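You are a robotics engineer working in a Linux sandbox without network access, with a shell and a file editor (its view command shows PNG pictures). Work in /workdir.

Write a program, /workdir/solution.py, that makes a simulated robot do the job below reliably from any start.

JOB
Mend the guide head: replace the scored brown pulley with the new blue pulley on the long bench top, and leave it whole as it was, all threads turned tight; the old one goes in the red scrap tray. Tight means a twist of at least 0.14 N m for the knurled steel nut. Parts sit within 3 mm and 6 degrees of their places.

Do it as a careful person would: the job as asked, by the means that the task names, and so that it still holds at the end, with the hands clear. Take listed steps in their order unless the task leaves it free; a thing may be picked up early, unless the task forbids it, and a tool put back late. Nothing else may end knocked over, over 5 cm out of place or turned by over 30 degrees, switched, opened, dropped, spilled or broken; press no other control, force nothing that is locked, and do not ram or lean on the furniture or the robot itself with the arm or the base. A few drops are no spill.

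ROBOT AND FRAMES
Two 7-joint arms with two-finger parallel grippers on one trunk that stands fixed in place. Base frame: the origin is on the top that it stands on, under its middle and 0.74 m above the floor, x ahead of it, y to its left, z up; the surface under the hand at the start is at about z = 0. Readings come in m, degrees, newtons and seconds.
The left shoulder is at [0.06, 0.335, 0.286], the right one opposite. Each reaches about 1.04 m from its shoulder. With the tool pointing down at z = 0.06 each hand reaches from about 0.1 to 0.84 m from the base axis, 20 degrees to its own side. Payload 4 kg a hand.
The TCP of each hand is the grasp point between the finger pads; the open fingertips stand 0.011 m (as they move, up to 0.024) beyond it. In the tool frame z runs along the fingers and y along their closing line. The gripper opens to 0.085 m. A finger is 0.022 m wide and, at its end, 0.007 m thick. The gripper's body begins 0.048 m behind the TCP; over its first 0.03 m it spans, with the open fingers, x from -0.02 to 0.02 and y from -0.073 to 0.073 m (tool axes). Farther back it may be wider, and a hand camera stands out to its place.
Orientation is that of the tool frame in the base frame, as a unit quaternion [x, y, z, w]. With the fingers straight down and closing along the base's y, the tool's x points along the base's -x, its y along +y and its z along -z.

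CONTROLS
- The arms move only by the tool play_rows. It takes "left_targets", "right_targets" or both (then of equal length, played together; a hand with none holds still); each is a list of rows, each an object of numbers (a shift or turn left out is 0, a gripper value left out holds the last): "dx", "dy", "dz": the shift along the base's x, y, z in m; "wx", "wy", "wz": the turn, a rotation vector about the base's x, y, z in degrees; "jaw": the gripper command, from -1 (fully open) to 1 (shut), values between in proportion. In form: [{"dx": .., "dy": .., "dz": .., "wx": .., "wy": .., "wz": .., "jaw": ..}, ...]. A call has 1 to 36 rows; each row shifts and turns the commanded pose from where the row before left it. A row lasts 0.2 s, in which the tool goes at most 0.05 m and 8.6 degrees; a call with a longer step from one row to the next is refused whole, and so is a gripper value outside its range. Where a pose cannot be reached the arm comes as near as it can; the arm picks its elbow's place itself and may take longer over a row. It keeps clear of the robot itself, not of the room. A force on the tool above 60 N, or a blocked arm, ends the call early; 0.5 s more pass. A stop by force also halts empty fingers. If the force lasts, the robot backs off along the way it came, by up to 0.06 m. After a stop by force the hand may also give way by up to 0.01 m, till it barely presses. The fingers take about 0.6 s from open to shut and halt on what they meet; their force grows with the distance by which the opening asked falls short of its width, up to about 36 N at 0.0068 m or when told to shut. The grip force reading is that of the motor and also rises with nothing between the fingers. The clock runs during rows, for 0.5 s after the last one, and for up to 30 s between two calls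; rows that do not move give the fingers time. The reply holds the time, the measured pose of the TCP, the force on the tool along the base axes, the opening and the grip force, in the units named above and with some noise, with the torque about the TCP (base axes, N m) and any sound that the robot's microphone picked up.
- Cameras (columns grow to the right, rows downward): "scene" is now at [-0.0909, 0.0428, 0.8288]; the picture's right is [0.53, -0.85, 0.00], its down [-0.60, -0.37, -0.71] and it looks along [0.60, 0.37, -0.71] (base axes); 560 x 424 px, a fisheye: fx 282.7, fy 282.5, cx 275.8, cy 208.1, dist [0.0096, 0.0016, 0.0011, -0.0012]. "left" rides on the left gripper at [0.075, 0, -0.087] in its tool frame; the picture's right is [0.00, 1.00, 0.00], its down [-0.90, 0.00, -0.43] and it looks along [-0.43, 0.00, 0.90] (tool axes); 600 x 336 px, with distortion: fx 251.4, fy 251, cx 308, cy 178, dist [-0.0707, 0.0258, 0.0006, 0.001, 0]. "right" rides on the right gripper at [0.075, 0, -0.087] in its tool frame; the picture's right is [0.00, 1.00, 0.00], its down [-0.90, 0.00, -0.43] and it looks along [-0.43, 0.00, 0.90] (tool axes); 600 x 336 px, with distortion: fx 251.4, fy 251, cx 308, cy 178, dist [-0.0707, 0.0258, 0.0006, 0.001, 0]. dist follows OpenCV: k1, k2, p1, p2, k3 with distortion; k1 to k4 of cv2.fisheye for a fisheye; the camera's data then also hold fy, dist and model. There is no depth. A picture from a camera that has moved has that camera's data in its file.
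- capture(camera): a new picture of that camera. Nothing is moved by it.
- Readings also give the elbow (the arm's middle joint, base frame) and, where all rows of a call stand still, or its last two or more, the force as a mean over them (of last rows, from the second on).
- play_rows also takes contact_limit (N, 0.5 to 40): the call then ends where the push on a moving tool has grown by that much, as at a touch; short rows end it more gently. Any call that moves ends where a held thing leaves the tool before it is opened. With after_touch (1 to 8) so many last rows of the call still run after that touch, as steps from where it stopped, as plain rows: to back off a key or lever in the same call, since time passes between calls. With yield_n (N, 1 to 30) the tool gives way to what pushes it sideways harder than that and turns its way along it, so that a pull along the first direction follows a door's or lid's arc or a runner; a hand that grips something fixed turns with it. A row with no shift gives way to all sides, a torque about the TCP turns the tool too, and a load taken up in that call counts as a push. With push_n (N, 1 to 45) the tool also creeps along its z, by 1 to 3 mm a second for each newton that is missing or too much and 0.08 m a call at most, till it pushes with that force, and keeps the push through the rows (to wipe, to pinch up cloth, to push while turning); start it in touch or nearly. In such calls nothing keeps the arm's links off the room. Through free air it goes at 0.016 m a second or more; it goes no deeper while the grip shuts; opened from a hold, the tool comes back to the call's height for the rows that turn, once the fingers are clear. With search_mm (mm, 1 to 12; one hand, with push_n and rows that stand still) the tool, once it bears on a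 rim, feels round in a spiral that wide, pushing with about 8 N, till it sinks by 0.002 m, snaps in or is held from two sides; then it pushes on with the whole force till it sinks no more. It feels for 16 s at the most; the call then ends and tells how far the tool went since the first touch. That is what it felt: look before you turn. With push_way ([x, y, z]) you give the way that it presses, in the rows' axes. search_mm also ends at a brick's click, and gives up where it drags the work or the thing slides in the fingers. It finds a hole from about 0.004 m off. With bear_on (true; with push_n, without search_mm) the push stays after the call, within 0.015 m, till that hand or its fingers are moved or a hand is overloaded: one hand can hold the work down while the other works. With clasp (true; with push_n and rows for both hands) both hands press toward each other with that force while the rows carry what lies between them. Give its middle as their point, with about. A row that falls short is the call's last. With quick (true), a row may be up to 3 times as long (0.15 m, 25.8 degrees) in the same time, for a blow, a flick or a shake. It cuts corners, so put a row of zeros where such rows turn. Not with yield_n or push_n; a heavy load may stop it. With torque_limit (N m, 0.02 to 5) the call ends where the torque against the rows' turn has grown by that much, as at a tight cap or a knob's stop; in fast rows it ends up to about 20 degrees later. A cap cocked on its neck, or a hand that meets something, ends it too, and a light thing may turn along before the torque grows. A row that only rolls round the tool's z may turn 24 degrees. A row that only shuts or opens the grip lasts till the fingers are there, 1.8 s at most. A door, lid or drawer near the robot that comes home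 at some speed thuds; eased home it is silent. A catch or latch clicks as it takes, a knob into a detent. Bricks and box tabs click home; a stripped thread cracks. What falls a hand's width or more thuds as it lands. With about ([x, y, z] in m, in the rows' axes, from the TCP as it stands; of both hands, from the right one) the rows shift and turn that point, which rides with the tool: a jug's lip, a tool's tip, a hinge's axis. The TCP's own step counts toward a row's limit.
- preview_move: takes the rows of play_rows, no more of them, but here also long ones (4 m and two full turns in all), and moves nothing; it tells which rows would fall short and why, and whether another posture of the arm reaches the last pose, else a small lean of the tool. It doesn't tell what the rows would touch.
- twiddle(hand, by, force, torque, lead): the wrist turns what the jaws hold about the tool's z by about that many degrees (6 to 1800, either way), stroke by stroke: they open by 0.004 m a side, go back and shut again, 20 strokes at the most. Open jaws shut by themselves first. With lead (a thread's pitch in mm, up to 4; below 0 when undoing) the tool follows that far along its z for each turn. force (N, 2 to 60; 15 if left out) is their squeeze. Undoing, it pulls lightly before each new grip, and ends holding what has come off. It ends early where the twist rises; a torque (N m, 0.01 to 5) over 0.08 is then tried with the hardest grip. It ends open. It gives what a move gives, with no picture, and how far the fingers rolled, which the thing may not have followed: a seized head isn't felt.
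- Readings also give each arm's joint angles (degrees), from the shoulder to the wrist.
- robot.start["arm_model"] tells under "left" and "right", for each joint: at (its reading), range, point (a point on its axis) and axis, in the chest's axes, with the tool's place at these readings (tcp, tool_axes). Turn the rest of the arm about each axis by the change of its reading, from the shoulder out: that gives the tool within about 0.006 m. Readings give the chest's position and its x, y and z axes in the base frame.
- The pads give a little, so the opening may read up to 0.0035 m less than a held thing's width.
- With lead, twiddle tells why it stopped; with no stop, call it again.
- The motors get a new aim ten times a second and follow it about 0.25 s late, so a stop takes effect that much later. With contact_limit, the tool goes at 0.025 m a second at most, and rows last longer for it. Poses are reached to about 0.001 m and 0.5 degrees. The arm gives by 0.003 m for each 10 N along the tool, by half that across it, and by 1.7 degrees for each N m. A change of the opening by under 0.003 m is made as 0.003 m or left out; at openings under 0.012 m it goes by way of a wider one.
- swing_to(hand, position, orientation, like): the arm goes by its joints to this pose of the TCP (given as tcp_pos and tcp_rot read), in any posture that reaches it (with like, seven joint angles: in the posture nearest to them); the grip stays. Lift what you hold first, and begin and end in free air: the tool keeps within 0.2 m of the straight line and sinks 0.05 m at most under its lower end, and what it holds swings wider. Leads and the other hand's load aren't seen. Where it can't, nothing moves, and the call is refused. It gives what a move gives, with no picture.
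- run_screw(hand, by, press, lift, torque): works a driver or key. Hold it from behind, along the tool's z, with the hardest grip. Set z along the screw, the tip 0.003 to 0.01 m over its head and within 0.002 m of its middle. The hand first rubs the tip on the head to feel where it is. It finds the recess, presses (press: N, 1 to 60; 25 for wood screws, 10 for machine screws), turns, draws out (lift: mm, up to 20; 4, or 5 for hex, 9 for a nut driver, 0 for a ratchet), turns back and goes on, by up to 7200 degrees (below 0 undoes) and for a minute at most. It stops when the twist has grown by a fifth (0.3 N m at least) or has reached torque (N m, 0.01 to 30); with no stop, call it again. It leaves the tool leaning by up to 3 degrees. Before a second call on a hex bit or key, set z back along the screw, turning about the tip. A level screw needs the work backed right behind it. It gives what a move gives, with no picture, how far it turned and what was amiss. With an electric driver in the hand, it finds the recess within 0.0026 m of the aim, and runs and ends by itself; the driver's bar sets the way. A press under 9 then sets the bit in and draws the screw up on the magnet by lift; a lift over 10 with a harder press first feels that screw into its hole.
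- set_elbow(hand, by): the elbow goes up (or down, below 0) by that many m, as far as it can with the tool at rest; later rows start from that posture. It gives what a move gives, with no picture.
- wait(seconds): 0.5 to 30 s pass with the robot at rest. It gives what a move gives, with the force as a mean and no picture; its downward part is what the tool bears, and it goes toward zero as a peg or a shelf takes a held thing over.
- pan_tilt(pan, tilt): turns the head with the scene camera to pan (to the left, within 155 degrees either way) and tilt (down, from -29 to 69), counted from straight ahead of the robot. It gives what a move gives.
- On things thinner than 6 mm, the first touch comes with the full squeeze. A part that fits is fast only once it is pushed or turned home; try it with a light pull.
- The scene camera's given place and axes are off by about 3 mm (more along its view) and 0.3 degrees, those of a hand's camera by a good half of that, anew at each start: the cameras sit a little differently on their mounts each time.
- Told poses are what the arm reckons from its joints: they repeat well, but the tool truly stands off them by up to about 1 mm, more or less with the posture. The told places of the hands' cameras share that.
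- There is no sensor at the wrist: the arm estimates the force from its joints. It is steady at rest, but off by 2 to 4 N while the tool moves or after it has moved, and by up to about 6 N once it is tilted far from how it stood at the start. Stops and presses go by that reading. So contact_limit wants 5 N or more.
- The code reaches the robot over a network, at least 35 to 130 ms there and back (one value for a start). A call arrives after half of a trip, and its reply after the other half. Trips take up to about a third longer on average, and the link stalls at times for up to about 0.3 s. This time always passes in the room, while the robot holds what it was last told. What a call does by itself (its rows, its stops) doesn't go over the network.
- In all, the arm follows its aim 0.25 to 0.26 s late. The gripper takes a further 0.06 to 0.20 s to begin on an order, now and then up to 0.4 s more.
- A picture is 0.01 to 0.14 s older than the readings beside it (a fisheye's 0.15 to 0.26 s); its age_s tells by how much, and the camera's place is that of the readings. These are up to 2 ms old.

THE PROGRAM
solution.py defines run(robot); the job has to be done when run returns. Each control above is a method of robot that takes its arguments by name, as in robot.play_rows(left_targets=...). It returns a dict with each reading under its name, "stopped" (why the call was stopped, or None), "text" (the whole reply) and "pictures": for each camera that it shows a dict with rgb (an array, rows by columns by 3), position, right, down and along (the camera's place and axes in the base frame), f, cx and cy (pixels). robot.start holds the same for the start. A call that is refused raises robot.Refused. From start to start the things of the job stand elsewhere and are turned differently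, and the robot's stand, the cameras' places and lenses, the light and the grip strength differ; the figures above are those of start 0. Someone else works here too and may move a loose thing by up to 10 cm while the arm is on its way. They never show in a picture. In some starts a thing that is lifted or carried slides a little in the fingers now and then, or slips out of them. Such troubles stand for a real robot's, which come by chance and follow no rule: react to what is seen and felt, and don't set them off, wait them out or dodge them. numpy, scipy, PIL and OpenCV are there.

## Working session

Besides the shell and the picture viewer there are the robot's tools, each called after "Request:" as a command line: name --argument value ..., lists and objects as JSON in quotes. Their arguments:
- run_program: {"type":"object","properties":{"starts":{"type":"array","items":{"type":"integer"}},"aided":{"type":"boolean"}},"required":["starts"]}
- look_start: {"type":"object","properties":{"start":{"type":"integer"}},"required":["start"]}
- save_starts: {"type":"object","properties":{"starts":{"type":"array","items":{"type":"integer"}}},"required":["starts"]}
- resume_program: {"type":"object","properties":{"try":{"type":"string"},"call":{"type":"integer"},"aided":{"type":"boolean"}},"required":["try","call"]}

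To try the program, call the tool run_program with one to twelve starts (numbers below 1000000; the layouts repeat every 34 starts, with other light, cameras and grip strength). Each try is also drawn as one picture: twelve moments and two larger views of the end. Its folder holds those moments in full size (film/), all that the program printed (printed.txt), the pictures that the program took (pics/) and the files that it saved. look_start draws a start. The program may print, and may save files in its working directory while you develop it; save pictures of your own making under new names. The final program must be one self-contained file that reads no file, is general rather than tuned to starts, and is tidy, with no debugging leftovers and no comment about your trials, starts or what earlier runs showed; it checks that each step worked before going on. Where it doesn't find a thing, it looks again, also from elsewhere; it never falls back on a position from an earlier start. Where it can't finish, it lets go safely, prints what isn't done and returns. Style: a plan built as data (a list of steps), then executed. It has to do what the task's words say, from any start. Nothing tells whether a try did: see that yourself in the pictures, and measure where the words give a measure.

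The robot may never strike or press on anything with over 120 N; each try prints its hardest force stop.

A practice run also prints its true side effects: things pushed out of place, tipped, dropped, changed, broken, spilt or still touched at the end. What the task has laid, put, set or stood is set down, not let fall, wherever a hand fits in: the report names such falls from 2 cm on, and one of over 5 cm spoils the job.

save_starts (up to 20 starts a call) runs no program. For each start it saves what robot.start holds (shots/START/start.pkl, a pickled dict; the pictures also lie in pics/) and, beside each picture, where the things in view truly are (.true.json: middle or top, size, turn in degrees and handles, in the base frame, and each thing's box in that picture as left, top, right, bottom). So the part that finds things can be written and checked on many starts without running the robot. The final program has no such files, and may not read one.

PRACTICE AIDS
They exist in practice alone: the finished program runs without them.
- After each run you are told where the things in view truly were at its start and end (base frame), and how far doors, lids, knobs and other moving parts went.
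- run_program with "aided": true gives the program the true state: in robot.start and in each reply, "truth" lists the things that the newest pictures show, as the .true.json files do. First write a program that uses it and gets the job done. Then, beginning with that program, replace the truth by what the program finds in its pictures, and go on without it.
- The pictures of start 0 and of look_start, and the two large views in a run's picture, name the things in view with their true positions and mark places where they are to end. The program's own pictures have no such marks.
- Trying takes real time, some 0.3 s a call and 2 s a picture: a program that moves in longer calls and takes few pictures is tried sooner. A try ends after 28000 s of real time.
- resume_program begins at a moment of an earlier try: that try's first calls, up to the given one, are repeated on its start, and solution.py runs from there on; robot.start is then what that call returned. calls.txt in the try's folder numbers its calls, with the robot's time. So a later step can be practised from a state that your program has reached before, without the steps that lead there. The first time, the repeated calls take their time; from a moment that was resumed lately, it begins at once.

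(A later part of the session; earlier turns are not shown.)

Request:
run_program --starts '[105,109,116,117,118,119,120,121,122,123,124,125]' --aided true

```text
start 105: the program ran to its end; ended at 730 s after 360 calls; force stops 0; side effects: none; picture: runs/023_start105/film.png
truly, at the start (base frame, m): blue pulley middle [0.379, 0.393, 0.039], turned -135.0 degrees; blue pulley middle [0.206, 0.334, 0.009], turned 44.0 degrees; blue pulley middle [0.286, 0.3, 0.039], turned -135.0 degrees; brass spacer middle [0.286, 0.3, 0.054], turned -135.0 degrees; black bridge bar middle [0.332, 0.346, 0.065], turned -135.0 degrees; knurled steel nut middle [0.379, 0.393, 0.078], turned -135.0 degrees; knurled steel nut middle [0.286, 0.3, 0.078], turned -135.0 degrees; yellow axle cap middle [0.332, 0.346, 0.077], turned -135.0 degrees; scored brown pulley middle [0.332, 0.346, 0.039], turned -135.0 degrees; head scrap top [0.544, 0.502, 0.004], turned -135.0 degrees; leaflet middle [0.431, 0.081, 0.133], turned -124.0 degrees; red scrap tray middle [0.544, 0.502, 0.018], turned -135.0 degrees
truly, at the end (base frame, m): blue pulley middle [0.379, 0.393, 0.039], turned -135.0 degrees; blue pulley middle [0.332, 0.346, 0.039], turned 8.0 degrees; blue pulley middle [0.286, 0.3, 0.039], turned -135.0 degrees; brass spacer middle [0.286, 0.3, 0.054], turned -135.0 degrees; black bridge bar middle [0.333, 0.347, 0.065], turned -135.0 degrees; knurled steel nut middle [0.379, 0.393, 0.078], turned -45.0 degrees; knurled steel nut middle [0.286, 0.3, 0.078], turned -41.0 degrees; yellow axle cap middle [0.332, 0.346, 0.077], turned 74.0 degrees; scored brown pulley middle [0.545, 0.502, 0.013], turned -75.0 degrees; head scrap top [0.544, 0.502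, 0.004], turned -135.0 degrees; leaflet middle [0.431, 0.081, 0.133], turned -124.0 degrees; red scrap tray middle [0.544, 0.502, 0.018], turned -135.0 degrees
The guide head is mended.

start 109: the program ran to its end; ended at 707 s after 348 calls; force stops 0; side effects: none; picture: runs/023_start109/film.png
truly, at the start (base frame, m): blue pulley middle [0.414, 0.429, 0.039], turned -135.0 degrees; brass spacer middle [0.414, 0.429, 0.054], turned -135.0 degrees; blue pulley middle [0.34, 0.252, 0.009], turned -5.0 degrees; brass spacer middle [0.368, 0.382, 0.054], turned -135.0 degrees; blue pulley middle [0.321, 0.335, 0.039], turned -135.0 degrees; brass spacer middle [0.321, 0.335, 0.054], turned -135.0 degrees; black bridge bar middle [0.368, 0.382, 0.065], turned -135.0 degrees; knurled steel nut middle [0.414, 0.429, 0.078], turned -135.0 degrees; knurled steel nut middle [0.321, 0.335, 0.078], turned -135.0 degrees; yellow axle cap middle [0.368, 0.382, 0.077], turned -135.0 degrees; scored brown pulley middle [0.368, 0.382, 0.039], turned -135.0 degrees; head scrap top [0.58, 0.537, 0.004], turned -135.0 degrees; leaflet middle [0.586, 0.218, 0.133], turned -150.0 degrees; red scrap tray middle [0.58, 0.537, 0.018], turned -135.0 degrees
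truly, at the end (base frame, m): blue pulley middle [0.414, 0.429, 0.039], turned -135.0 degrees; blue pulley middle [0.368, 0.382, 0.039], turned -80.0 degrees; blue pulley middle [0.321, 0.335, 0.039], turned -135.0 degrees; brass spacer middle [0.321, 0.335, 0.054], turned -135.0 degrees; black bridge bar middle [0.368, 0.382, 0.065], turned -135.0 degrees; knurled steel nut middle [0.414, 0.429, 0.078], turned -39.0 degrees; knurled steel nut middle [0.321, 0.335, 0.078], turned -61.0 degrees; yellow axle cap middle [0.368, 0.382, 0.077], turned 73.0 degrees; scored brown pulley middle [0.582, 0.538, 0.013], turned -75.0 degrees; head scrap top [0.58, 0.537, 0.004], turned -135.0 degrees; leaflet middle [0.586, 0.218, 0.133], turned -150.0 degrees; red scrap tray middle [0.58, 0.537, 0.018], turned -135.0 degrees
The guide head is mended.

start 116: the program ran to its end; ended at 810 s after 374 calls; force stops 0; side effects: none; picture: runs/023_start116/film.png
truly, at the start (base frame, m): blue pulley middle [0.379, 0.393, 0.039], turned -135.0 degrees; brass spacer middle [0.379, 0.393, 0.054], turned -135.0 degrees; blue pulley middle [0.09, 0.195, 0.009], turned -177.0 degrees; brass spacer middle [0.332, 0.346, 0.054], turned -135.0 degrees; blue pulley middle [0.286, 0.3, 0.039], turned -135.0 degrees; brass spacer middle [0.286, 0.3, 0.054], turned -135.0 degrees; black bridge bar middle [0.332, 0.346, 0.065], turned -135.0 degrees; knurled steel nut middle [0.379, 0.393, 0.078], turned -135.0 degrees; knurled steel nut middle [0.286, 0.3, 0.078], turned -135.0 degrees; yellow axle cap middle [0.332, 0.346, 0.077], turned -135.0 degrees; scored brown pulley middle [0.332, 0.346, 0.039], turned -135.0 degrees; head scrap top [0.544, 0.502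, 0.004], turned -135.0 degrees; leaflet middle [0.483, 0.112, 0.133], turned -139.0 degrees; red scrap tray middle [0.544, 0.502, 0.018], turned -135.0 degrees
truly, at the end (base frame, m): blue pulley middle [0.379, 0.393, 0.039], turned -135.0 degrees; blue pulley middle [0.333, 0.347, 0.039], turned -89.0 degrees; blue pulley middle [0.286, 0.3, 0.039], turned -135.0 degrees; brass spacer middle [0.286, 0.3, 0.054], turned -135.0 degrees; black bridge bar middle [0.333, 0.347, 0.065], turned -135.0 degrees; knurled steel nut middle [0.379, 0.393, 0.078], turned -49.0 degrees; knurled steel nut middle [0.286, 0.3, 0.078], turned -47.0 degrees; yellow axle cap middle [0.332, 0.346, 0.077], turned 75.0 degrees; scored brown pulley middle [0.547, 0.503, 0.013], turned -75.0 degrees; head scrap top [0.544, 0.502, 0.004], turned -135.0 degrees; leaflet middle [0.483, 0.112, 0.133], turned -139.0 degrees; red scrap tray middle [0.544, 0.502, 0.018], turned -135.0 degrees
The guide head is mended.

start 117: the program ran to its end; ended at 743 s after 363 calls; force stops 0; side effects: none; picture: runs/023_start117/film.png
truly, at the start (base frame, m): blue pulley middle [0.379, 0.464, 0.039], turned -135.0 degrees; brass spacer middle [0.379, 0.464, 0.054], turned -135.0 degrees; blue pulley middle [0.152, 0.283, 0.009], turned 61.0 degrees; brass spacer middle [0.332, 0.417, 0.054], turned -135.0 degrees; blue pulley middle [0.286, 0.371, 0.039], turned -135.0 degrees; brass spacer middle [0.286, 0.371, 0.054], turned -135.0 degrees; black bridge bar middle [0.332, 0.417, 0.065], turned -135.0 degrees; knurled steel nut middle [0.379, 0.464, 0.078], turned -135.0 degrees; knurled steel nut middle [0.286, 0.371, 0.078], turned -135.0 degrees; yellow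 axle cap middle [0.332, 0.417, 0.077], turned -135.0 degrees; scored brown pulley middle [0.332, 0.417, 0.039], turned -135.0 degrees; head scrap top [0.544, 0.573, 0.004], turned -135.0 degrees; leaflet middle [0.564, 0.315, 0.133], turned -143.0 degrees; red scrap tray middle [0.544, 0.573, 0.018], turned -135.0 degrees
truly, at the end (base frame, m): blue pulley middle [0.379, 0.464, 0.039], turned -135.0 degrees; blue pulley middle [0.332, 0.417, 0.039], turned -15.0 degrees; blue pulley middle [0.286, 0.371, 0.039], turned -135.0 degrees; brass spacer middle [0.286, 0.371, 0.054], turned -135.0 degrees; black bridge bar middle [0.333, 0.417, 0.065], turned -135.0 degrees; knurled steel nut middle [0.379, 0.464, 0.078], turned -55.0 degrees; knurled steel nut middle [0.286, 0.371, 0.078], turned -50.0 degrees; yellow axle cap middle [0.332, 0.417, 0.077], turned 16.0 degrees; scored brown pulley middle [0.545, 0.573, 0.013], turned 165.0 degrees; head scrap top [0.544, 0.573, 0.004], turned -135.0 degrees; leaflet middle [0.564, 0.315, 0.133], turned -143.0 degrees; red scrap tray middle [0.544, 0.573, 0.018], turned -135.0 degrees
The guide head is mended.

start 118: the program ran to its end; ended at 711 s after 348 calls; force stops 0; side effects: none; picture: runs/023_start118/film.png
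truly, at the start (base frame, m): blue pulley middle [0.379, 0.393, 0.039], turned -135.0 degrees; blue pulley middle [0.408, 0.279, 0.009], turned -8.0 degrees; blue pulley middle [0.286, 0.3, 0.039], turned -135.0 degrees; brass spacer middle [0.286, 0.3, 0.054], turned -135.0 degrees; black bridge bar middle [0.332, 0.346, 0.065], turned -135.0 degrees; knurled steel nut middle [0.379, 0.393, 0.078], turned -135.0 degrees; knurled steel nut middle [0.286, 0.3, 0.078], turned -135.0 degrees; yellow axle cap middle [0.332, 0.346, 0.077], turned -135.0 degrees; scored brown pulley middle [0.332, 0.346, 0.039], turned -135.0 degrees; head scrap top [0.544, 0.502, 0.004], turned -135.0 degrees; red scrap tray middle [0.544, 0.502, 0.018], turned -135.0 degrees; leaflet middle [0.578, 0.185, 0.133], turned -139.0 degrees
truly, at the end (base frame, m): blue pulley middle [0.379, 0.393, 0.039], turned -135.0 degrees; blue pulley middle [0.332, 0.347, 0.039], turned -7.0 degrees; blue pulley middle [0.286, 0.3, 0.039], turned -135.0 degrees; brass spacer middle [0.286, 0.3, 0.054], turned -135.0 degrees; black bridge bar middle [0.332, 0.347, 0.065], turned -135.0 degrees; knurled steel nut middle [0.379, 0.393, 0.078], turned -51.0 degrees; knurled steel nut middle [0.286, 0.3, 0.078], turned -51.0 degrees; yellow axle cap middle [0.332, 0.346, 0.077], turned -106.0 degrees; scored brown pulley middle [0.542, 0.503, 0.013], turned -75.0 degrees; head scrap top [0.544, 0.502, 0.004], turned -135.0 degrees; leaflet middle [0.578, 0.185, 0.133], turned -139.0 degrees; red scrap tray middle [0.544, 0.502, 0.018], turned -135.0 degrees
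The guide head is mended.

start 119: the program ran to its end; ended at 738 s after 360 calls; force stops 0; side effects: none; picture: runs/023_start119/film.png
truly, at the start (base frame, m): blue pulley middle [0.379, 0.464, 0.039], turned -135.0 degrees; blue pulley middle [0.234, 0.281, 0.009], turned 74.0 degrees; blue pulley middle [0.286, 0.371, 0.039], turned -135.0 degrees; brass spacer middle [0.286, 0.371, 0.054], turned -135.0 degrees; black bridge bar middle [0.332, 0.417, 0.065], turned -135.0 degrees; knurled steel nut middle [0.379, 0.464, 0.078], turned -135.0 degrees; knurled steel nut middle [0.286, 0.371, 0.078], turned -135.0 degrees; yellow axle cap middle [0.332, 0.417, 0.077], turned -135.0 degrees; scored brown pulley middle [0.332, 0.417, 0.039], turned -135.0 degrees; head scrap top [0.544, 0.573, 0.004], turned -135.0 degrees; red scrap tray middle [0.544, 0.573, 0.018], turned -135.0 degrees; leaflet middle [0.608, 0.322, 0.133], turned -123.0 degrees
truly, at the end (base frame, m): blue pulley middle [0.379, 0.464, 0.039], turned -135.0 degrees; blue pulley middle [0.333, 0.417, 0.039], turned 60.0 degrees; blue pulley middle [0.286, 0.371, 0.039], turned -135.0 degrees; brass spacer middle [0.286, 0.371, 0.054], turned -135.0 degrees; black bridge bar middle [0.333, 0.417, 0.065], turned -135.0 degrees; knurled steel nut middle [0.379, 0.464, 0.078], turned -49.0 degrees; knurled steel nut middle [0.286, 0.371, 0.078], turned -52.0 degrees; yellow axle cap middle [0.332, 0.417, 0.077], turned -105.0 degrees; scored brown pulley middle [0.544, 0.572, 0.013], turned -70.0 degrees; head scrap top [0.544, 0.573, 0.004], turned -135.0 degrees; leaflet middle [0.608, 0.322, 0.133], turned -123.0 degrees; red scrap tray middle [0.544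, 0.573, 0.018], turned -135.0 degrees
The guide head is mended.

start 120: the program ran to its end; ended at 910 s after 579 calls; force stops 0; side effects: none; picture: runs/023_start120/film.png
truly, at the start (base frame, m): blue pulley middle [0.344, 0.429, 0.039], turned -135.0 degrees; brass spacer middle [0.344, 0.429, 0.054], turned -135.0 degrees; blue pulley middle [0.184, 0.243, 0.009], turned -101.0 degrees; brass spacer middle [0.297, 0.382, 0.054], turned -135.0 degrees; blue pulley middle [0.25, 0.335, 0.039], turned -135.0 degrees; brass spacer middle [0.25, 0.335, 0.054], turned -135.0 degrees; black bridge bar middle [0.297, 0.382, 0.065], turned -135.0 degrees; knurled steel nut middle [0.344, 0.429, 0.078], turned -135.0 degrees; knurled steel nut middle [0.25, 0.335, 0.078], turned -135.0 degrees; yellow axle cap middle [0.297, 0.382, 0.077], turned -135.0 degrees; scored brown pulley middle [0.297, 0.382, 0.039], turned -135.0 degrees; head scrap top [0.509, 0.537, 0.004], turned -135.0 degrees; leaflet middle [0.55, 0.292, 0.133], turned -145.0 degrees; red scrap tray middle [0.509, 0.537, 0.018], turned -135.0 degrees
truly, at the end (base frame, m): blue pulley middle [0.244, 0.153, 0.009], turned -94.0 degrees; brass spacer middle [0.424, 0.396, 0.006], turned 180.0 degrees; blue pulley middle [0.25, 0.335, 0.039], turned -135.0 degrees; black bridge bar middle [0.396, 0.595, 0.005], turned -135.0 degrees; knurled steel nut middle [0.268, 0.496, 0.009], turned -132.0 degrees; yellow axle cap middle [0.367, 0.34, 0.008], turned -45.0 degrees; scored brown pulley middle [0.506, 0.539, 0.013], turned -75.0 degrees; head scrap top [0.509, 0.537, 0.004], turned -135.0 degrees; leaflet middle [0.55, 0.292, 0.133], turned -145.0 degrees
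the near nut slipped out of the fingers
the near nut cannot be gripped squarely
the new pulley slipped out of the fingers
the arm did not get through (None)
there is no room to take the new pulley
the new pulley is not to be seen
.py", line 1264, in withdraw
    self.arm.play(line(pose, pose.raised(HOVER), 0.015), opening)
    ~~~~~~~~~~~~~^^^^^^^^^^^^^^^^^^^^^^^^^^^^^^^^^^^^^^^^^^^^^^^^
  File "solution.py", line 500, in play
    self.reply = self.robot.play_rows(**{f'{self.side}_targets': rows}, **options)
                 ~~~~~~~~~~~~~~~~~~~~^^^^^^^^^^^^^^^^^^^^^^^^^^^^^^^^^^^^^^^^^^^^^
  File "solution.py", line 1811, in call
    r = getattr(self._robot, name)(**k)
    return self._answer()
           ~~~~~~~~~~~~^^
Refused: row 2 steps farther than a row can; nothing moved

start 121: the program ran to its end; ended at 707 s after 348 calls; force stops 0; side effects: none; picture: runs/023_start121/film.png
truly, at the start (base frame, m): blue pulley middle [0.379, 0.393, 0.039], turned -135.0 degrees; blue pulley middle [0.354, 0.277, 0.009], turned -150.0 degrees; blue pulley middle [0.286, 0.3, 0.039], turned -135.0 degrees; brass spacer middle [0.286, 0.3, 0.054], turned -135.0 degrees; black bridge bar middle [0.332, 0.346, 0.065], turned -135.0 degrees; knurled steel nut middle [0.379, 0.393, 0.078], turned -135.0 degrees; knurled steel nut middle [0.286, 0.3, 0.078], turned -135.0 degrees; yellow axle cap middle [0.332, 0.346, 0.077], turned -135.0 degrees; scored brown pulley middle [0.332, 0.346, 0.039], turned -135.0 degrees; head scrap top [0.544, 0.502, 0.004], turned -135.0 degrees; leaflet middle [0.456, 0.122, 0.133], turned -144.0 degrees; red scrap tray middle [0.544, 0.502, 0.018], turned -135.0 degrees
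truly, at the end (base frame, m): blue pulley middle [0.379, 0.393, 0.039], turned -135.0 degrees; blue pulley middle [0.332, 0.346, 0.039], turned 120.0 degrees; blue pulley middle [0.286, 0.3, 0.039], turned -135.0 degrees; brass spacer middle [0.286, 0.3, 0.054], turned -135.0 degrees; black bridge bar middle [0.332, 0.346, 0.065], turned -135.0 degrees; knurled steel nut middle [0.379, 0.393, 0.078], turned -53.0 degrees; knurled steel nut middle [0.286, 0.3, 0.078], turned -50.0 degrees; yellow axle cap middle [0.332, 0.346, 0.077], turned -105.0 degrees; scored brown pulley middle [0.543, 0.502, 0.013], turned -75.0 degrees; head scrap top [0.544, 0.502, 0.004], turned -135.0 degrees; leaflet middle [0.456, 0.122, 0.133], turned -144.0 degrees; red scrap tray middle [0.544, 0.502, 0.018], turned -135.0 degrees
The guide head is mended.

start 122: the program ran to its end; ended at 756 s after 376 calls; force stops 0; side effects: none; picture: runs/023_start122/film.png
truly, at the start (base frame, m): blue pulley middle [0.379, 0.393, 0.039], turned -135.0 degrees; brass spacer middle [0.379, 0.393, 0.054], turned -135.0 degrees; blue pulley middle [0.219, 0.206, 0.009], turned 21.0 degrees; brass spacer middle [0.332, 0.346, 0.054], turned -135.0 degrees; blue pulley middle [0.286, 0.3, 0.039], turned -135.0 degrees; brass spacer middle [0.286, 0.3, 0.054], turned -135.0 degrees; black bridge bar middle [0.332, 0.346, 0.065], turned -135.0 degrees; knurled steel nut middle [0.379, 0.393, 0.078], turned -135.0 degrees; knurled steel nut middle [0.286, 0.3, 0.078], turned -135.0 degrees; yellow axle cap middle [0.332, 0.346, 0.077], turned -135.0 degrees; scored brown pulley middle [0.332, 0.346, 0.039], turned -135.0 degrees; head scrap top [0.544, 0.502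, 0.004], turned -135.0 degrees; leaflet middle [0.543, 0.192, 0.133], turned -128.0 degrees; red scrap tray middle [0.544, 0.502, 0.018], turned -135.0 degrees
truly, at the end (base frame, m): blue pulley middle [0.379, 0.393, 0.039], turned -135.0 degrees; blue pulley middle [0.332, 0.346, 0.039], turned 126.0 degrees; blue pulley middle [0.286, 0.3, 0.039], turned -135.0 degrees; brass spacer middle [0.286, 0.3, 0.054], turned -135.0 degrees; black bridge bar middle [0.332, 0.346, 0.065], turned -135.0 degrees; knurled steel nut middle [0.379, 0.393, 0.078], turned -36.0 degrees; knurled steel nut middle [0.286, 0.3, 0.078], turned -50.0 degrees; yellow axle cap middle [0.332, 0.346, 0.077], turned 74.0 degrees; scored brown pulley middle [0.544, 0.504, 0.013], turned -75.0 degrees; head scrap top [0.544, 0.502, 0.004], turned -135.0 degrees; leaflet middle [0.543, 0.192, 0.133], turned -128.0 degrees; red scrap tray middle [0.544, 0.502, 0.018], turned -135.0 degrees
the far nut slipped out of the fingers
The guide head is mended.

start 123: the program ran to its end; ended at 805 s after 375 calls; force stops 0; side effects: none; picture: runs/023_start123/film.png
truly, at the start (base frame, m): blue pulley middle [0.379, 0.393, 0.039], turned -135.0 degrees; blue pulley middle [0.032, 0.238, 0.009], turned 141.0 degrees; blue pulley middle [0.286, 0.3, 0.039], turned -135.0 degrees; black bridge bar middle [0.332, 0.346, 0.065], turned -135.0 degrees; knurled steel nut middle [0.379, 0.393, 0.078], turned -135.0 degrees; knurled steel nut middle [0.286, 0.3, 0.078], turned -135.0 degrees; yellow axle cap middle [0.332, 0.346, 0.077], turned -135.0 degrees; scored brown pulley middle [0.332, 0.346, 0.039], turned -135.0 degrees; head scrap top [0.544, 0.502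, 0.004], turned -135.0 degrees; leaflet middle [0.51, 0.152, 0.133], turned -143.0 degrees; red scrap tray middle [0.544, 0.502, 0.018], turned -135.0 degrees
truly, at the end (base frame, m): blue pulley middle [0.379, 0.393, 0.039], turned -135.0 degrees; blue pulley middle [0.332, 0.346, 0.039], turned -115.0 degrees; blue pulley middle [0.286, 0.3, 0.039], turned -135.0 degrees; black bridge bar middle [0.332, 0.346, 0.065], turned -135.0 degrees; knurled steel nut middle [0.379, 0.393, 0.078], turned -53.0 degrees; knurled steel nut middle [0.286, 0.3, 0.078], turned -78.0 degrees; yellow axle cap middle [0.332, 0.346, 0.077], turned 73.0 degrees; scored brown pulley middle [0.545, 0.501, 0.013], turned -75.0 degrees; head scrap top [0.544, 0.502, 0.004], turned -135.0 degrees; leaflet middle [0.51, 0.152, 0.133], turned -143.0 degrees; red scrap tray middle [0.544, 0.502, 0.018], turned -135.0 degrees
The guide head is mended.

start 124: the program ran to its end; ended at 736 s after 369 calls; force stops 0; side effects: none; picture: runs/023_start124/film.png
truly, at the start (base frame, m): blue pulley middle [0.414, 0.429, 0.039], turned -135.0 degrees; blue pulley middle [0.184, 0.253, 0.009], turned -116.0 degrees; blue pulley middle [0.321, 0.335, 0.039], turned -135.0 degrees; brass spacer middle [0.321, 0.335, 0.054], turned -135.0 degrees; black bridge bar middle [0.368, 0.382, 0.065], turned -135.0 degrees; knurled steel nut middle [0.414, 0.429, 0.078], turned -135.0 degrees; knurled steel nut middle [0.321, 0.335, 0.078], turned -135.0 degrees; yellow axle cap middle [0.368, 0.382, 0.077], turned -135.0 degrees; scored brown pulley middle [0.368, 0.382, 0.039], turned -135.0 degrees; head scrap top [0.58, 0.537, 0.004], turned -135.0 degrees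; leaflet middle [0.519, 0.128, 0.133], turned -137.0 degrees; red scrap tray middle [0.58, 0.537, 0.018], turned -135.0 degrees
truly, at the end (base frame, m): blue pulley middle [0.414, 0.429, 0.039], turned -135.0 degrees; blue pulley middle [0.368, 0.382, 0.039], turned -88.0 degrees; blue pulley middle [0.321, 0.335, 0.039], turned -135.0 degrees; brass spacer middle [0.321, 0.335, 0.054], turned -135.0 degrees; black bridge bar middle [0.367, 0.382, 0.065], turned -135.0 degrees; knurled steel nut middle [0.414, 0.429, 0.078], turned -40.0 degrees; knurled steel nut middle [0.321, 0.335, 0.078], turned -55.0 degrees; yellow axle cap middle [0.368, 0.382, 0.077], turned 73.0 degrees; scored brown pulley middle [0.577, 0.538, 0.013], turned -75.0 degrees; head scrap top [0.58, 0.537, 0.004], turned -135.0 degrees; leaflet middle [0.519, 0.128, 0.133], turned -137.0 degrees; red scrap tray middle [0.58, 0.537, 0.018], turned -135.0 degrees
The guide head is mended.

start 125: the program ran to its end; ended at 720 s after 372 calls; force stops 0; side effects: none; picture: runs/023_start125/film.png
truly, at the start (base frame, m): blue pulley middle [0.379, 0.393, 0.039], turned -135.0 degrees; blue pulley middle [0.225, 0.37, 0.009], turned 131.0 degrees; blue pulley middle [0.286, 0.3, 0.039], turned -135.0 degrees; brass spacer middle [0.286, 0.3, 0.054], turned -135.0 degrees; black bridge bar middle [0.332, 0.346, 0.065], turned -135.0 degrees; knurled steel nut middle [0.379, 0.393, 0.078], turned -135.0 degrees; knurled steel nut middle [0.286, 0.3, 0.078], turned -135.0 degrees; yellow axle cap middle [0.332, 0.346, 0.077], turned -135.0 degrees; scored brown pulley middle [0.332, 0.346, 0.039], turned -135.0 degrees; head scrap top [0.544, 0.502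, 0.004], turned -135.0 degrees; leaflet middle [0.541, 0.174, 0.133], turned -135.0 degrees; red scrap tray middle [0.544, 0.502, 0.018], turned -135.0 degrees
truly, at the end (base frame, m): blue pulley middle [0.379, 0.393, 0.039], turned -135.0 degrees; blue pulley middle [0.332, 0.346, 0.039], turned 117.0 degrees; blue pulley middle [0.286, 0.3, 0.039], turned -135.0 degrees; brass spacer middle [0.286, 0.3, 0.054], turned -135.0 degrees; black bridge bar middle [0.333, 0.347, 0.065], turned -135.0 degrees; knurled steel nut middle [0.379, 0.393, 0.078], turned -53.0 degrees; knurled steel nut middle [0.286, 0.3, 0.078], turned -54.0 degrees; yellow axle cap middle [0.332, 0.346, 0.077], turned -164.0 degrees; scored brown pulley middle [0.546, 0.502, 0.013], turned 165.0 degrees; head scrap top [0.544, 0.502, 0.004], turned -135.0 degrees; leaflet middle [0.541, 0.174, 0.133], turned -135.0 degrees; red scrap tray middle [0.544, 0.502, 0.018], turned -135.0 degrees
The guide head is mended.
```

```bash
cd /workdir && grep -vE '^   [0-9]+ t|PIC' runs/023_start120/log.txt | sed -n '/STEP unscrew near/,$p' | cut -c1-240 | head -150
```

```text
STEP unscrew near nut
 J stroke_for <near nut fitted [0.25, 0.3351, 0.078] t0> -> G([0.2519, 0.3328, 0.0995] y-230 l-10) w0.024 rest-10 tilt0.0 True 100.0 cpu0.0
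 H reach_for <near nut fitted [0.25, 0.3351, 0.078] t0> -> G([0.2519, 0.3328, 0.0995] y-230 l-10) w0.024 rest-10 tilt0.0 True cpu0.0
 H close_on <near nut fitted [0.25, 0.3351, 0.078] t0> G([0.2519, 0.3328, 0.0995] y-230 l-10) w0.024 rest-10 tilt0.0 True -> None cpu0.0
TROUBLE approach the near nut slipped out of the fingers
PRINT the near nut slipped out of the fingers
 V identify <near nut lost [0.2733, 0.2248, 0.1059] t0> -> <near nut lost [0.3215, 0.1439, 0.0086] t180> cpu3.4
 E search <near nut loose [0.3215, 0.1439, 0.0086] t180> -> None cpu4.3
 H reach_for <near nut loose [0.3215, 0.1439, 0.0086] t180> -> G([0.3194, 0.1418, 0.0272] y-315 l-10) w0.024 rest-10 tilt180.0 False cpu0.4
 E check <near nut loose [0.3214, 0.1444, 0.0086] t180> -> True cpu0.1
 H close_on <near nut loose [0.3214, 0.1444, 0.0086] t180> G([0.3194, 0.1422, 0.0272] y-313 l-10) w0.024 rest-10 tilt180.0 False -> None cpu0.0
 H approach  -> ([0.2706, 0.1859, 0.0275] y-135 l-10) cpu0.4
 H lower_to ([0.2706, 0.1859, 0.0275] y-135 l-10) -> 0.0001 cpu0.0
 V identify <near nut lost [0.2687, 0.1836, 0.009] t0> -> <near nut lost [0.2684, 0.1834, 0.0085] t180> cpu3.5
 E search <near nut loose [0.2684, 0.1834, 0.0085] t180> -> None cpu4.1
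  TRUE near nut err mm [-0.6, 0.4, -0.5] tilt 180 est 180
 H reach_for <near nut loose [0.2684, 0.1834, 0.0085] t180> -> G([0.2624, 0.173, 0.0263] y-120 l45) w0.024 rest-45 tilt90.0 False cpu0.0
 E check <near nut loose [0.2682, 0.1829, 0.0085] t180> -> True cpu0.1
  TRUE near nut err mm [-0.8, -0.1, -0.5] tilt 180 est 180
 H close_on <near nut loose [0.2682, 0.1829, 0.0085] t180> G([0.2622, 0.1725, 0.0263] y-120 l45) w0.024 rest-45 tilt90.0 False -> None cpu0.0
 H approach  -> ([0.1567, 0.4649, 0.0242] y-45 l-45) cpu2.3
 H lower_to ([0.1567, 0.4649, 0.0242] y-45 l-45) -> 0.0012 cpu0.0
 V identify <near nut lost [0.1695, 0.4525, 0.009] t0> -> <near nut lost [0.188, 0.4723, 0.0122] t90> cpu3.4
 E search <near nut loose [0.188, 0.4723, 0.0122] t90> -> None cpu4.0
  TRUE near nut err mm [0.0, 0.3, -0.8] tilt 90 est 90
 H reach_for <near nut loose [0.188, 0.4723, 0.0122] t90> -> G([0.1812, 0.4793, 0.0281] y-46 l-35) w0.024 rest-35 tilt90.0 False cpu0.1
 E check <near nut loose [0.1876, 0.4721, 0.0122] t90> -> True cpu0.1
  TRUE near nut err mm [-0.4, 0.1, -0.8] tilt 90 est 90
 H close_on <near nut loose [0.1876, 0.4721, 0.0122] t90> G([0.1807, 0.479, 0.0281] y-45 l-35) w0.024 rest-35 tilt90.0 False -> None cpu0.0
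 H approach  -> ([0.1623, 0.4876, 0.028] y-45 l-35) cpu0.8
 H lower_to ([0.1623, 0.4876, 0.028] y-45 l-35) -> -0.0007 cpu0.0
 V identify <near nut lost [0.1698, 0.4806, 0.009] t0> -> <near nut lost [0.1632, 0.4738, 0.0126] t90> cpu3.7
 E search <near nut loose [0.1632, 0.4738, 0.0126] t90> -> None cpu4.4
  TRUE near nut err mm [-0.8, -0.2, -0.4] tilt 90 est 90
   258 preview left hand would fall short: row 17 (row 17: joint 1, 3, 7 at its end (1 is at the shoulder); short by 0.031 m and 6.0 degrees; another posture of the arm reaches the last pose)
   259 preview left hand would fall short: row 20 (row 20: joint 1, 3, 7 at its end (1 is at the shoulder); short by 0.031 m and 5.0 degrees; another posture of the arm reaches the last pose)
   260 preview left hand would fall short: row 14 (row 14: joint 3, 7 at its end (1 is at the shoulder); short by 0.032 m and 7.0 degrees; another posture of the arm reaches the last pose)
   261 preview left hand would fall short: row 17, 18 (row 17: joint 1, 3, 7 at its end (1 is at the shoulder); short by 0.011 m and 2.0 degrees; another posture of the arm reaches the last pose)
   262 preview left hand would fall short: row 25 (row 25: joint 1, 3, 7 at its end (1 is at the shoulder); short by 0.031 m and 4.0 degrees; another posture of the arm reaches the last pose)
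   263 preview left hand would fall short: row 20, 21 (row 20: joint 1, 3, 7 at its end (1 is at the shoulder); short by 0.011 m and 2.0 degrees; another posture of the arm reaches the last pose)
   264 preview left hand would fall short: row 30 (row 30: joint 1, 3, 7 at its end (1 is at the shoulder); short by 0.017 m and 4.0 degrees; another posture of the arm reaches the last pose)
   265 preview left hand would fall short: row 25 (row 25: joint 1, 3, 7 at its end (1 is at the shoulder); short by 0.018 m and 4.0 degrees; another posture of the arm reaches the last pose)
   266 preview left hand would fall short: row 17 (row 17: joint 1, 3, 7 at its end (1 is at the shoulder); short by 0.031 m and 6.0 degrees; another posture of the arm reaches the last pose)
   267 preview left hand would fall short: row 20 (row 20: joint 1, 3, 7 at its end (1 is at the shoulder); short by 0.031 m and 5.0 degrees; another posture of the arm reaches the last pose)
   268 preview left hand would fall short: row 14 (row 14: joint 3, 7 at its end (1 is at the shoulder); short by 0.032 m and 7.0 degrees; another posture of the arm reaches the last pose)
   269 preview left hand would fall short: row 17, 18 (row 17: joint 1, 3, 7 at its end (1 is at the shoulder); short by 0.011 m and 2.0 degrees; another posture of the arm reaches the last pose)
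   270 preview left hand would fall short: row 25 (row 25: joint 1, 3, 7 at its end (1 is at the shoulder); short by 0.031 m and 4.0 degrees; another posture of the arm reaches the last pose)
   271 preview left hand would fall short: row 20, 21 (row 20: joint 1, 3, 7 at its end (1 is at the shoulder); short by 0.011 m and 2.0 degrees; another posture of the arm reaches the last pose)
   272 preview left hand would fall short: row 30 (row 30: joint 1, 3, 7 at its end (1 is at the shoulder); short by 0.01 m and 7.0 degrees; another posture of the arm reaches the last pose)
   273 preview left hand would fall short: row 30, 31 (row 30: joint 1, 3, 7 at its end (1 is at the shoulder); short by 0.01 m and 7.0 degrees; another posture of the arm reaches the last pose)
   274 preview left hand would fall short: row 17 (row 17: joint 1, 3, 7 at its end (1 is at the shoulder); short by 0.03 m and 5.0 degrees; another posture of the arm reaches the last pose)
   275 preview left hand would fall short: row 20 (row 20: joint 1, 3, 7 at its end (1 is at the shoulder); short by 0.029 m and 4.0 degrees; another posture of the arm reaches the last pose)
   276 preview left hand would fall short: row 14 (row 14: joint 3, 7 at its end (1 is at the shoulder); short by 0.031 m and 7.0 degrees; another posture of the arm reaches the last pose)
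   277 preview left hand would fall short: row 17, 18 (row 17: joint 1, 3, 7 at its end (1 is at the shoulder); short by 0.011 m and 2.0 degrees; another posture of the arm reaches the last pose)
   278 preview left hand would fall short: row 25 (row 25: joint 1, 3, 7 at its end (1 is at the shoulder); short by 0.028 m and 3.0 degrees; another posture of the arm reaches the last pose)
   279 preview left hand would fall short: row 20, 21 (row 20: joint 1, 3, 7 at its end (1 is at the shoulder); short by 0.011 m and 2.0 degrees; another posture of the arm reaches the last pose)
   280 preview left hand would fall short: row 30, 32, 34 (row 30: joint 1, 7 at its end (1 is at the shoulder); short by 0.008 m and 2.0 degrees; another posture of the arm reaches the last pose)
   281 preview left hand would fall short: row 27, 28, 29 (row 27: joint 1, 7 at its end (1 is at the shoulder); short by 0.009 m and 3.0 degrees; another posture of the arm reaches the last pose)
   282 preview left hand would fall short: row 17 (row 17: joint 1, 3, 7 at its end (1 is at the shoulder); short by 0.03 m and 5.0 degrees; another posture of the arm reaches the last pose)
   283 preview left hand would fall short: row 20 (row 20: joint 1, 3, 7 at its end (1 is at the shoulder); short by 0.029 m and 4.0 degrees; another posture of the arm reaches the last pose)
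   284 preview left hand would fall short: row 14 (row 14: joint 3, 7 at its end (1 is at the shoulder); short by 0.032 m and 7.0 degrees; another posture of the arm reaches the last pose)
   285 preview left hand would fall short: row 17, 18 (row 17: joint 1, 3, 7 at its end (1 is at the shoulder); short by 0.011 m and 2.0 degrees; another posture of the arm reaches the last pose)
   286 preview left hand would fall short: row 25 (row 25: joint 1, 3, 7 at its end (1 is at the shoulder); short by 0.028 m and 3.0 degrees; another posture of the arm reaches the last pose)
   287 preview left hand would fall short: row 20, 21 (row 20: joint 1, 3, 7 at its end (1 is at the shoulder); short by 0.011 m and 2.0 degrees; another posture of the arm reaches the last pose)
   288 preview left hand would fall short: row 35 (row 35: joint 1, 3, 7 at its end (1 is at the shoulder); short by 0.017 m and 3.0 degrees; another posture of the arm reaches the last pose)
   289 preview left hand would fall short: row 20, 21 (row 20: joint 1, 7 at its end (1 is at the shoulder); short by 0.008 m and 1.0 degrees; another posture of the arm reaches the last pose)
 H reach_for <near nut loose [0.1632, 0.4738, 0.0126] t90> -> G([0.1563, 0.4807, 0.0284] y-225 l35) w0.024 rest35 tilt90.0 False cpu0.5
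 E check <near nut loose [0.1622, 0.4739, 0.0126] t90> -> True cpu0.0
  TRUE near nut err mm [-1.8, -0.1, -0.4] tilt 90 est 90
 H close_on <near nut loose [0.1622, 0.4739, 0.0126] t90> G([0.1553, 0.4807, 0.0284] y-225 l35) w0.024 rest35 tilt90.0 False -> None cpu0.0
 H approach  -> ([0.2044, 0.4738, 0.028] y-45 l35) cpu0.1
 H lower_to ([0.2044, 0.4738, 0.028] y-45 l35) -> -0.0002 cpu0.0
   308 preview left hand would fall short: row 11, 12, 13, 14, 15, 16 (row 11: the arm would meet the robot's body; short by 0.01 m and 8.0 degrees; another posture of the arm reaches the last pose)
   309 preview left hand would fall short: row 12, 13, 14, 15, 16 (row 12: the arm would meet the robot's body; short by 0.015 m and 8.0 degrees; another posture of the arm reaches the last pose)
   310 preview left hand would fall short: row 9, 10, 11, 12, 13, 14, 15, 16 (row 9: the arm would meet the robot's body; short by 0.005 m and 4.0 degrees; another posture of the arm reaches the last pose)
   311 preview left hand would fall short: row 12, 13, 14, 15, 16, 17 (row 12: the arm would meet the robot's body; short by 0.01 m and 8.0 degrees; another posture of the arm reaches the last pose)
   312 preview left hand would fall short: row 10, 11, 12, 13, 14, 15, 16 (row 10: joint 6, 7 at its end (1 is at the shoulder); short by 0.006 m and 4.0 degrees; another posture of the arm reaches the last pose)
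   313 preview left hand would fall short: row 12, 13, 14, 15, 16, 17 (row 12: the arm would meet the robot's body; short by 0.004 m and 3.0 degrees; another posture of the arm reaches the last pose)
   314 preview left hand would fall short: row 16, 17, 18, 19, 20, 21, 22, 23 (row 16: the arm would meet the robot's body; short by 0.008 m and 8.0 degrees; another posture of the arm reaches the last pose)
   315 preview left hand would fall short: row 24, 25, 26, 27 (row 24: the arm would meet the robot's body; short by 0.015 m and 16.0 degrees; another posture of the arm reaches the last pose)
   316 preview left hand would fall short: row 12, 13 (row 12: the arm would meet the robot's body; short by 0.005 m and 4.0 degrees; another posture of the arm reaches the last pose)
   317 preview left hand would fall short: row 13 (row 13: the arm would meet the robot's body; short by 0.015 m and 6.0 degrees; another posture of the arm reaches the last pose)
   318 preview left hand would fall short: row 11, 12, 13 (row 11: the arm would meet the robot's body; short by 0.004 m and 7.0 degrees; another posture of the arm reaches the last pose)
   319 preview left hand would fall short: row 13, 14 (row 13: the arm would meet the robot's body; short by 0.003 m and 2.0 degrees; another posture of the arm reaches the last pose)
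   320 preview left hand would fall short: row 14 (row 14: the arm would meet the robot's body; short by 0.016 m and 4.0 degrees; another posture of the arm reaches the last pose)
   321 preview left hand would fall short: row 14 (row 14: the arm would meet the robot's body; short by 0.019 m and 7.0 degrees; another posture of the arm reaches the last pose)
   322 preview left hand would fall short: row 25, 26 (row 25: the arm would meet the robot's body; short by 0.004 m and 3.0 degrees; another posture of the arm reaches the last pose)
   323 preview left hand would fall short: row 19 (row 19: the arm would meet the robot's body; short by 0.014 m and 10.0 degrees; another posture of the arm reaches the last pose)
   327 preview left hand would fall short: row 7, 8, 9, 10, 11 (row 7: joint 6, 7 at its end (1 is at the shoulder); short by 0.017 m and 2.0 degrees; another posture of the arm reaches the last pose)
   328 preview left hand would fall short: row 6, 7, 8, 9, 10, 12, 13 (row 6: joint 6, 7 at its end (1 is at the shoulder); short by 0.007 m and 1.0 degrees; another posture of the arm reaches the last pose)
   329 preview left hand would fall short: row 6, 7, 8, 9, 10, 11, 15, 16 (row 6: the arm would meet the robot's body; short by 0.006 m and 1.0 degrees; another posture of the arm reaches the last pose)
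   330 preview left hand would fall short: row 7, 8, 9, 10, 11 (row 7: joint 6, 7 at its end (1 is at the shoulder); short by 0.017 m and 2.0 degrees; another posture of the arm reaches the last pose)
   331 preview left hand would fall short: row 12, 13, 14, 15, 16, 17, 18 (row 12: joint 6, 7 at its end (1 is at the shoulder); short by 0.022 m and 0.0 degrees; another posture of the arm reaches the last pose)
   332 preview left hand would fall short: row 6, 7, 8, 9, 10, 11, 15, 16, 17 (row 6: joint 6, 7 at its end (1 is at the shoulder); short by 0.005 m and 0.0 degrees; another posture of the arm reaches the last pose)
   333 preview left hand would fall short: row 24, 25, 26, 27, 28, 29, 30, 31, 32, 34, 35 (row 24: the arm would meet the robot's body; short by 0.011 m and 2.0 degrees; another posture of the arm reaches the last p
   334 preview left hand would fall short: row 11, 12, 13, 14, 15, 25, 26, 27, 28, 29, 30 (row 11: joint 6, 7 at its end (1 is at the shoulder); short by 0.033 m and 3.0 degrees; another posture of the arm reaches t
 V identify <near nut lost [0.1971, 0.4813, 0.009] t0> -> <near nut lost [0.1972, 0.482, 0.0124] t90> cpu3.7
 E search <near nut loose [0.1972, 0.482, 0.0124] t90> -> None cpu4.6
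  TRUE near nut err mm [0.2, 0.0, -0.6] tilt 90 est 90
   344 preview left hand would fall short: row 15, 16, 17, 18, 19, 20, 21 (row 15: joint 6, 7 at its end (1 is at the shoulder); short by 0.006 m and 4.0 degrees; another posture of the arm reaches the last pose)
   345 preview left hand would fall short: row 16, 17, 18, 19, 20, 21, 22, 23, 24, 25 (row 16: joint 6, 7 at its end (1 is at the shoulder); short by 0.003 m and 2.0 degrees; another posture of the arm reaches the l
   346 preview left hand would fall short: row 15, 16, 17, 18, 19 (row 15: joint 6, 7 at its end (1 is at the shoulder); short by 0.011 m and 6.0 degrees; another posture of the arm reaches the last pose)
   347 preview left hand would fall short: row 16, 17, 18, 19, 20, 21, 22 (row 16: joint 6, 7 at its end (1 is at the shoulder); short by 0.016 m and 7.0 degrees; another posture of the arm reaches the last pose)
   348 preview left hand would fall short: row 14, 15, 16, 17, 18, 19 (row 14: joint 6, 7 at its end (1 is at the shoulder); short by 0.006 m and 3.0 degrees; another posture of the arm reaches the last pose)
   349 preview left hand would fall short: row 17, 18, 19, 20, 21, 22, 23, 24, 25, 26, 27, 28, 29 (row 17: joint 7 at its end (1 is at the shoulder); short by 0.005 m and 4.0 degrees; another posture of the arm reac
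   350 preview left hand would fall short: row 8, 9, 10, 11, 12, 13, 14, 15, 16, 17, 18, 19, 20 (row 8: joint 6, 7 at its end (1 is at the shoulder); short by 0.021 m and 15.0 degrees; another posture of the arm rea
   351 preview left hand would fall short: row 16, 17, 18, 19, 20, 21, 22, 23, 24, 25, 26, 27, 28, 29 (row 16: joint 6, 7 at its end (1 is at the shoulder); short by 0.008 m and 16.0 degrees; another posture of the 
   352 preview left hand would fall short: row 16, 17, 18, 19, 20, 21, 22, 23 (row 16: joint 6, 7 at its end (1 is at the shoulder); short by 0.01 m and 5.0 degrees; another posture of the arm reaches the last pose)
   353 preview left hand would fall short: row 17, 18, 19, 20, 21, 22, 23, 24, 25, 26 (row 17: joint 6, 7 at its end (1 is at the shoulder); short by 0.01 m and 5.0 degrees; another posture of the arm reaches the la
   354 preview left hand would fall short: row 15, 16, 17, 18, 19, 20 (row 15: joint 6, 7 at its end (1 is at the shoulder); short by 0.006 m and 4.0 degrees; another posture of the arm reaches the last pose)
   355 preview left hand would fall short: row 16, 17, 18, 19, 20, 21, 22, 23, 24 (row 16: joint 6, 7 at its end (1 is at the shoulder); short by 0.003 m and 2.0 degrees; another posture of the arm reaches the last 
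   356 preview left hand would fall short: row 14, 15, 16, 17, 18, 19 (row 14: joint 6, 7 at its end (1 is at the shoulder); short by 0.01 m and 5.0 degrees; another posture of the arm reaches the last pose)
   357 preview left hand would fall short: row 17, 18, 19, 20, 21, 22, 23, 24, 25, 26, 27, 28, 29, 30 (row 17: joint 7 at its end (1 is at the shoulder); short by 0.004 m and 4.0 degrees; another posture of the arm 
   358 preview left hand would fall short: row 20, 21, 22 (row 20: joint 2, 6, 7 at its end (1 is at the shoulder); short by 0.032 m and 8.0 degrees; another posture of the arm reaches the last pose)
   359 preview left hand would fall short: row 29, 30, 31 (row 29: joint 2, 6, 7 at its end (1 is at the shoulder); short by 0.032 m and 8.0 degrees; another posture of the arm reaches the last pose)
   360 preview left hand would fall short: row 16, 17, 18, 19, 20, 21, 22, 23, 24 (row 16: joint 6, 7 at its end (1 is at the shoulder); short by 0.01 m and 5.0 degrees; another posture of the arm reaches the last p
   361 preview left hand would fall short: row 17, 18, 19, 20, 21, 22, 23, 24, 25, 26, 27 (row 17: joint 7 at its end (1 is at the shoulder); short by 0.008 m and 5.0 degrees; another posture of the arm reaches the 
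   362 preview left hand would fall short: row 15, 16, 17, 18, 19, 20, 21 (row 15: joint 6, 7 at its end (1 is at the shoulder); short by 0.005 m and 3.0 degrees; another posture of the arm reaches the last pose)
   363 preview left hand would fall short: row 17, 18, 19, 20, 21, 22, 23, 24, 25 (row 17: joint 6, 7 at its end (1 is at the shoulder); short by 0.012 m and 6.0 degrees; another posture of the arm reaches the last 
   364 preview left hand would fall short: row 14, 15, 16, 17, 18, 19 (row 14: joint 6, 7 at its end (1 is at the shoulder); short by 0.015 m and 7.0 degrees; another posture of the arm reaches the last pose)
   365 preview left hand would fall short: row 17, 18, 19, 20, 21, 22, 23, 24, 25, 26, 27, 28, 29, 30, 31 (row 17: joint 7 at its end (1 is at the shoulder); short by 0.003 m and 3.0 degrees; another posture of the 
   366 preview left hand would fall short: row 7, 8, 9, 10, 11, 12, 13, 14, 15, 16, 17, 18, 19, 20, 21, 22 (row 7: joint 6, 7 at its end (1 is at the shoulder); short by 0.02 m and 9.0 degrees; another posture of th
   367 preview left hand would fall short: row 5, 6, 7, 8, 9, 10, 11, 12, 13, 14, 15, 16, 17, 18, 19, 20, 21, 22, 23, 24, 25 (row 5: joint 6, 7 at its end (1 is at the shoulder); short by 0.02 m and 9.0 degrees; ano
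 H reach_for <near nut loose [0.1972, 0.482, 0.0124] t90> -> G([0.1887, 0.4905, 0.0271] y-45 l-45) w0.024 rest45 tilt0.0 False cpu0.3
 E check <near nut loose [0.1971, 0.483, 0.0124] t90> -> True cpu0.0
  TRUE near nut err mm [0.1, 1.0, -0.6] tilt 90 est 90
 H close_on <near nut loose [0.1971, 0.483, 0.0124] t90> G([0.1885, 0.4914, 0.0271] y-45 l-45) w0.024 rest45 tilt0.0 False -> None cpu0.0
 H approach  -> ([0.2643, 0.5553, 0.0236] y-45 l45) cpu0.1
 H lower_to ([0.2643, 0.5553, 0.0236] y-45 l45) -> 0.0009 cpu0.0
PRINT the near nut cannot be gripped squarely
   387 preview left hand would fall short: row 8, 9, 10, 11, 12, 13, 14, 15, 16 (row 8: joint 6, 7 at its end (1 is at the shoulder); short by 0.003 m and 3.0 degrees; another posture of the arm reaches the last pos
   388 preview left hand would fall short: row 7, 8, 9, 10, 11, 12, 13, 14, 15, 16 (row 7: joint 6, 7 at its end (1 is at the shoulder); short by 0.002 m and 4.0 degrees; another posture of the arm reaches the last 
   389 preview left hand would fall short: row 10, 11, 12, 13, 14, 15, 16 (row 10: joint 6, 7 at its end (1 is at the shoulder); short by 0.008 m and 8.0 degrees; another posture of the arm reaches the last pose)
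   390 preview left hand would fall short: row 9, 10, 11, 12, 13, 14, 15, 16, 17 (row 9: joint 6, 7 at its end (1 is at the shoulder); short by 0.008 m and 7.0 degrees; another posture of the arm reaches the last po
   391 preview left hand would fall short: row 6, 7, 8, 9, 10, 11, 12, 13, 14, 15, 16 (row 6: joint 6, 7 at its end (1 is at the shoulder); short by 0.001 m and 4.0 degrees; another posture of the arm reaches the la
   392 preview left hand would fall short: row 8, 9, 10, 11, 12, 13, 14, 15, 16, 17 (row 8: joint 6, 7 at its end (1 is at the shoulder); short by 0.005 m and 7.0 degrees; another posture of the arm reaches the last
   393 preview left hand would fall short: row 28, 29, 30, 31, 32, 33 (row 28: the arm would meet the robot's body; short by 0.008 m and 7.0 degrees; another posture of the arm reaches the last pose)
   394 preview left hand would fall short: row 8, 9, 10, 11, 15, 16, 17, 18, 19, 20, 21 (row 8: joint 6, 7 at its end (1 is at the shoulder); short by 0.004 m and 7.0 degrees; another posture of the arm reaches the 
   395 preview left hand would fall short: row 10, 11, 12, 13 (row 10: joint 6, 7 at its end (1 is at the shoulder); short by 0.009 m and 8.0 degrees; another posture of the arm reaches the last pose)
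   396 preview left hand would fall short: row 8, 9, 10, 11, 12, 13 (row 8: joint 6, 7 at its end (1 is at the shoulder); short by 0.004 m and 3.0 degrees; another posture of the arm reaches the last pose)
   397 preview left hand would fall short: row 11, 12, 13 (row 11: joint 6, 7 at its end (1 is at the shoulder); short by 0.002 m and 7.0 degrees; another posture of the arm reaches the last pose)
   398 preview left hand would fall short: row 10, 11, 12, 13, 14 (row 10: joint 6, 7 at its end (1 is at the shoulder); short by 0.006 m and 5.0 degrees; another posture of the arm reaches the last pose)
   399 preview left hand would fall short: row 8, 9, 10, 11, 12, 13, 14, 15 (row 8: joint 6, 7 at its end (1 is at the shoulder); short by 0.005 m and 6.0 degrees; another posture of the arm reaches the last pose)
   400 preview left hand would fall short: row 9, 10, 11, 12, 13, 14 (row 9: joint 6, 7 at its end (1 is at the shoulder); short by 0.011 m and 8.0 degrees; another posture of the arm reaches the last pose)
   401 preview left hand would fall short: row 5, 6, 7, 8, 9 (row 5: joint 6, 7 at its end (1 is at the shoulder); short by 0.007 m and 4.0 degrees; another posture of the arm reaches the last pose)
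   402 preview left hand would fall short: row 9, 10, 11, 12, 13, 14, 15, 16, 17, 18, 19 (row 9: joint 6, 7 at its end (1 is at the shoulder); short by 0.006 m and 4.0 degrees; another posture of the arm reaches the
   406 preview left hand would fall short: row 2, 3, 4, 5, 6, 7 (row 2: joint 6, 7 at its end (1 is at the shoulder); short by 0.01 m and 1.0 degrees; another posture of the arm reaches the last pose)
   407 preview left hand would fall short: row 2, 3, 4, 5, 6, 7, 9, 14 (row 2: joint 6, 7 at its end (1 is at the shoulder); short by 0.014 m and 1.0 degrees; another posture of the arm reaches the last pose)
   408 preview left hand would fall short: row 3, 4, 5, 6, 7, 8, 9 (row 3: joint 6, 7 at its end (1 is at the shoulder); short by 0.008 m and 1.0 degrees; another posture of the arm reaches the last pose)
   409 preview left hand would fall short: row 2, 3, 4, 5, 6, 7 (row 2: joint 6, 7 at its end (1 is at the shoulder); short by 0.01 m and 1.0 degrees; another posture of the arm reaches the last pose)
```

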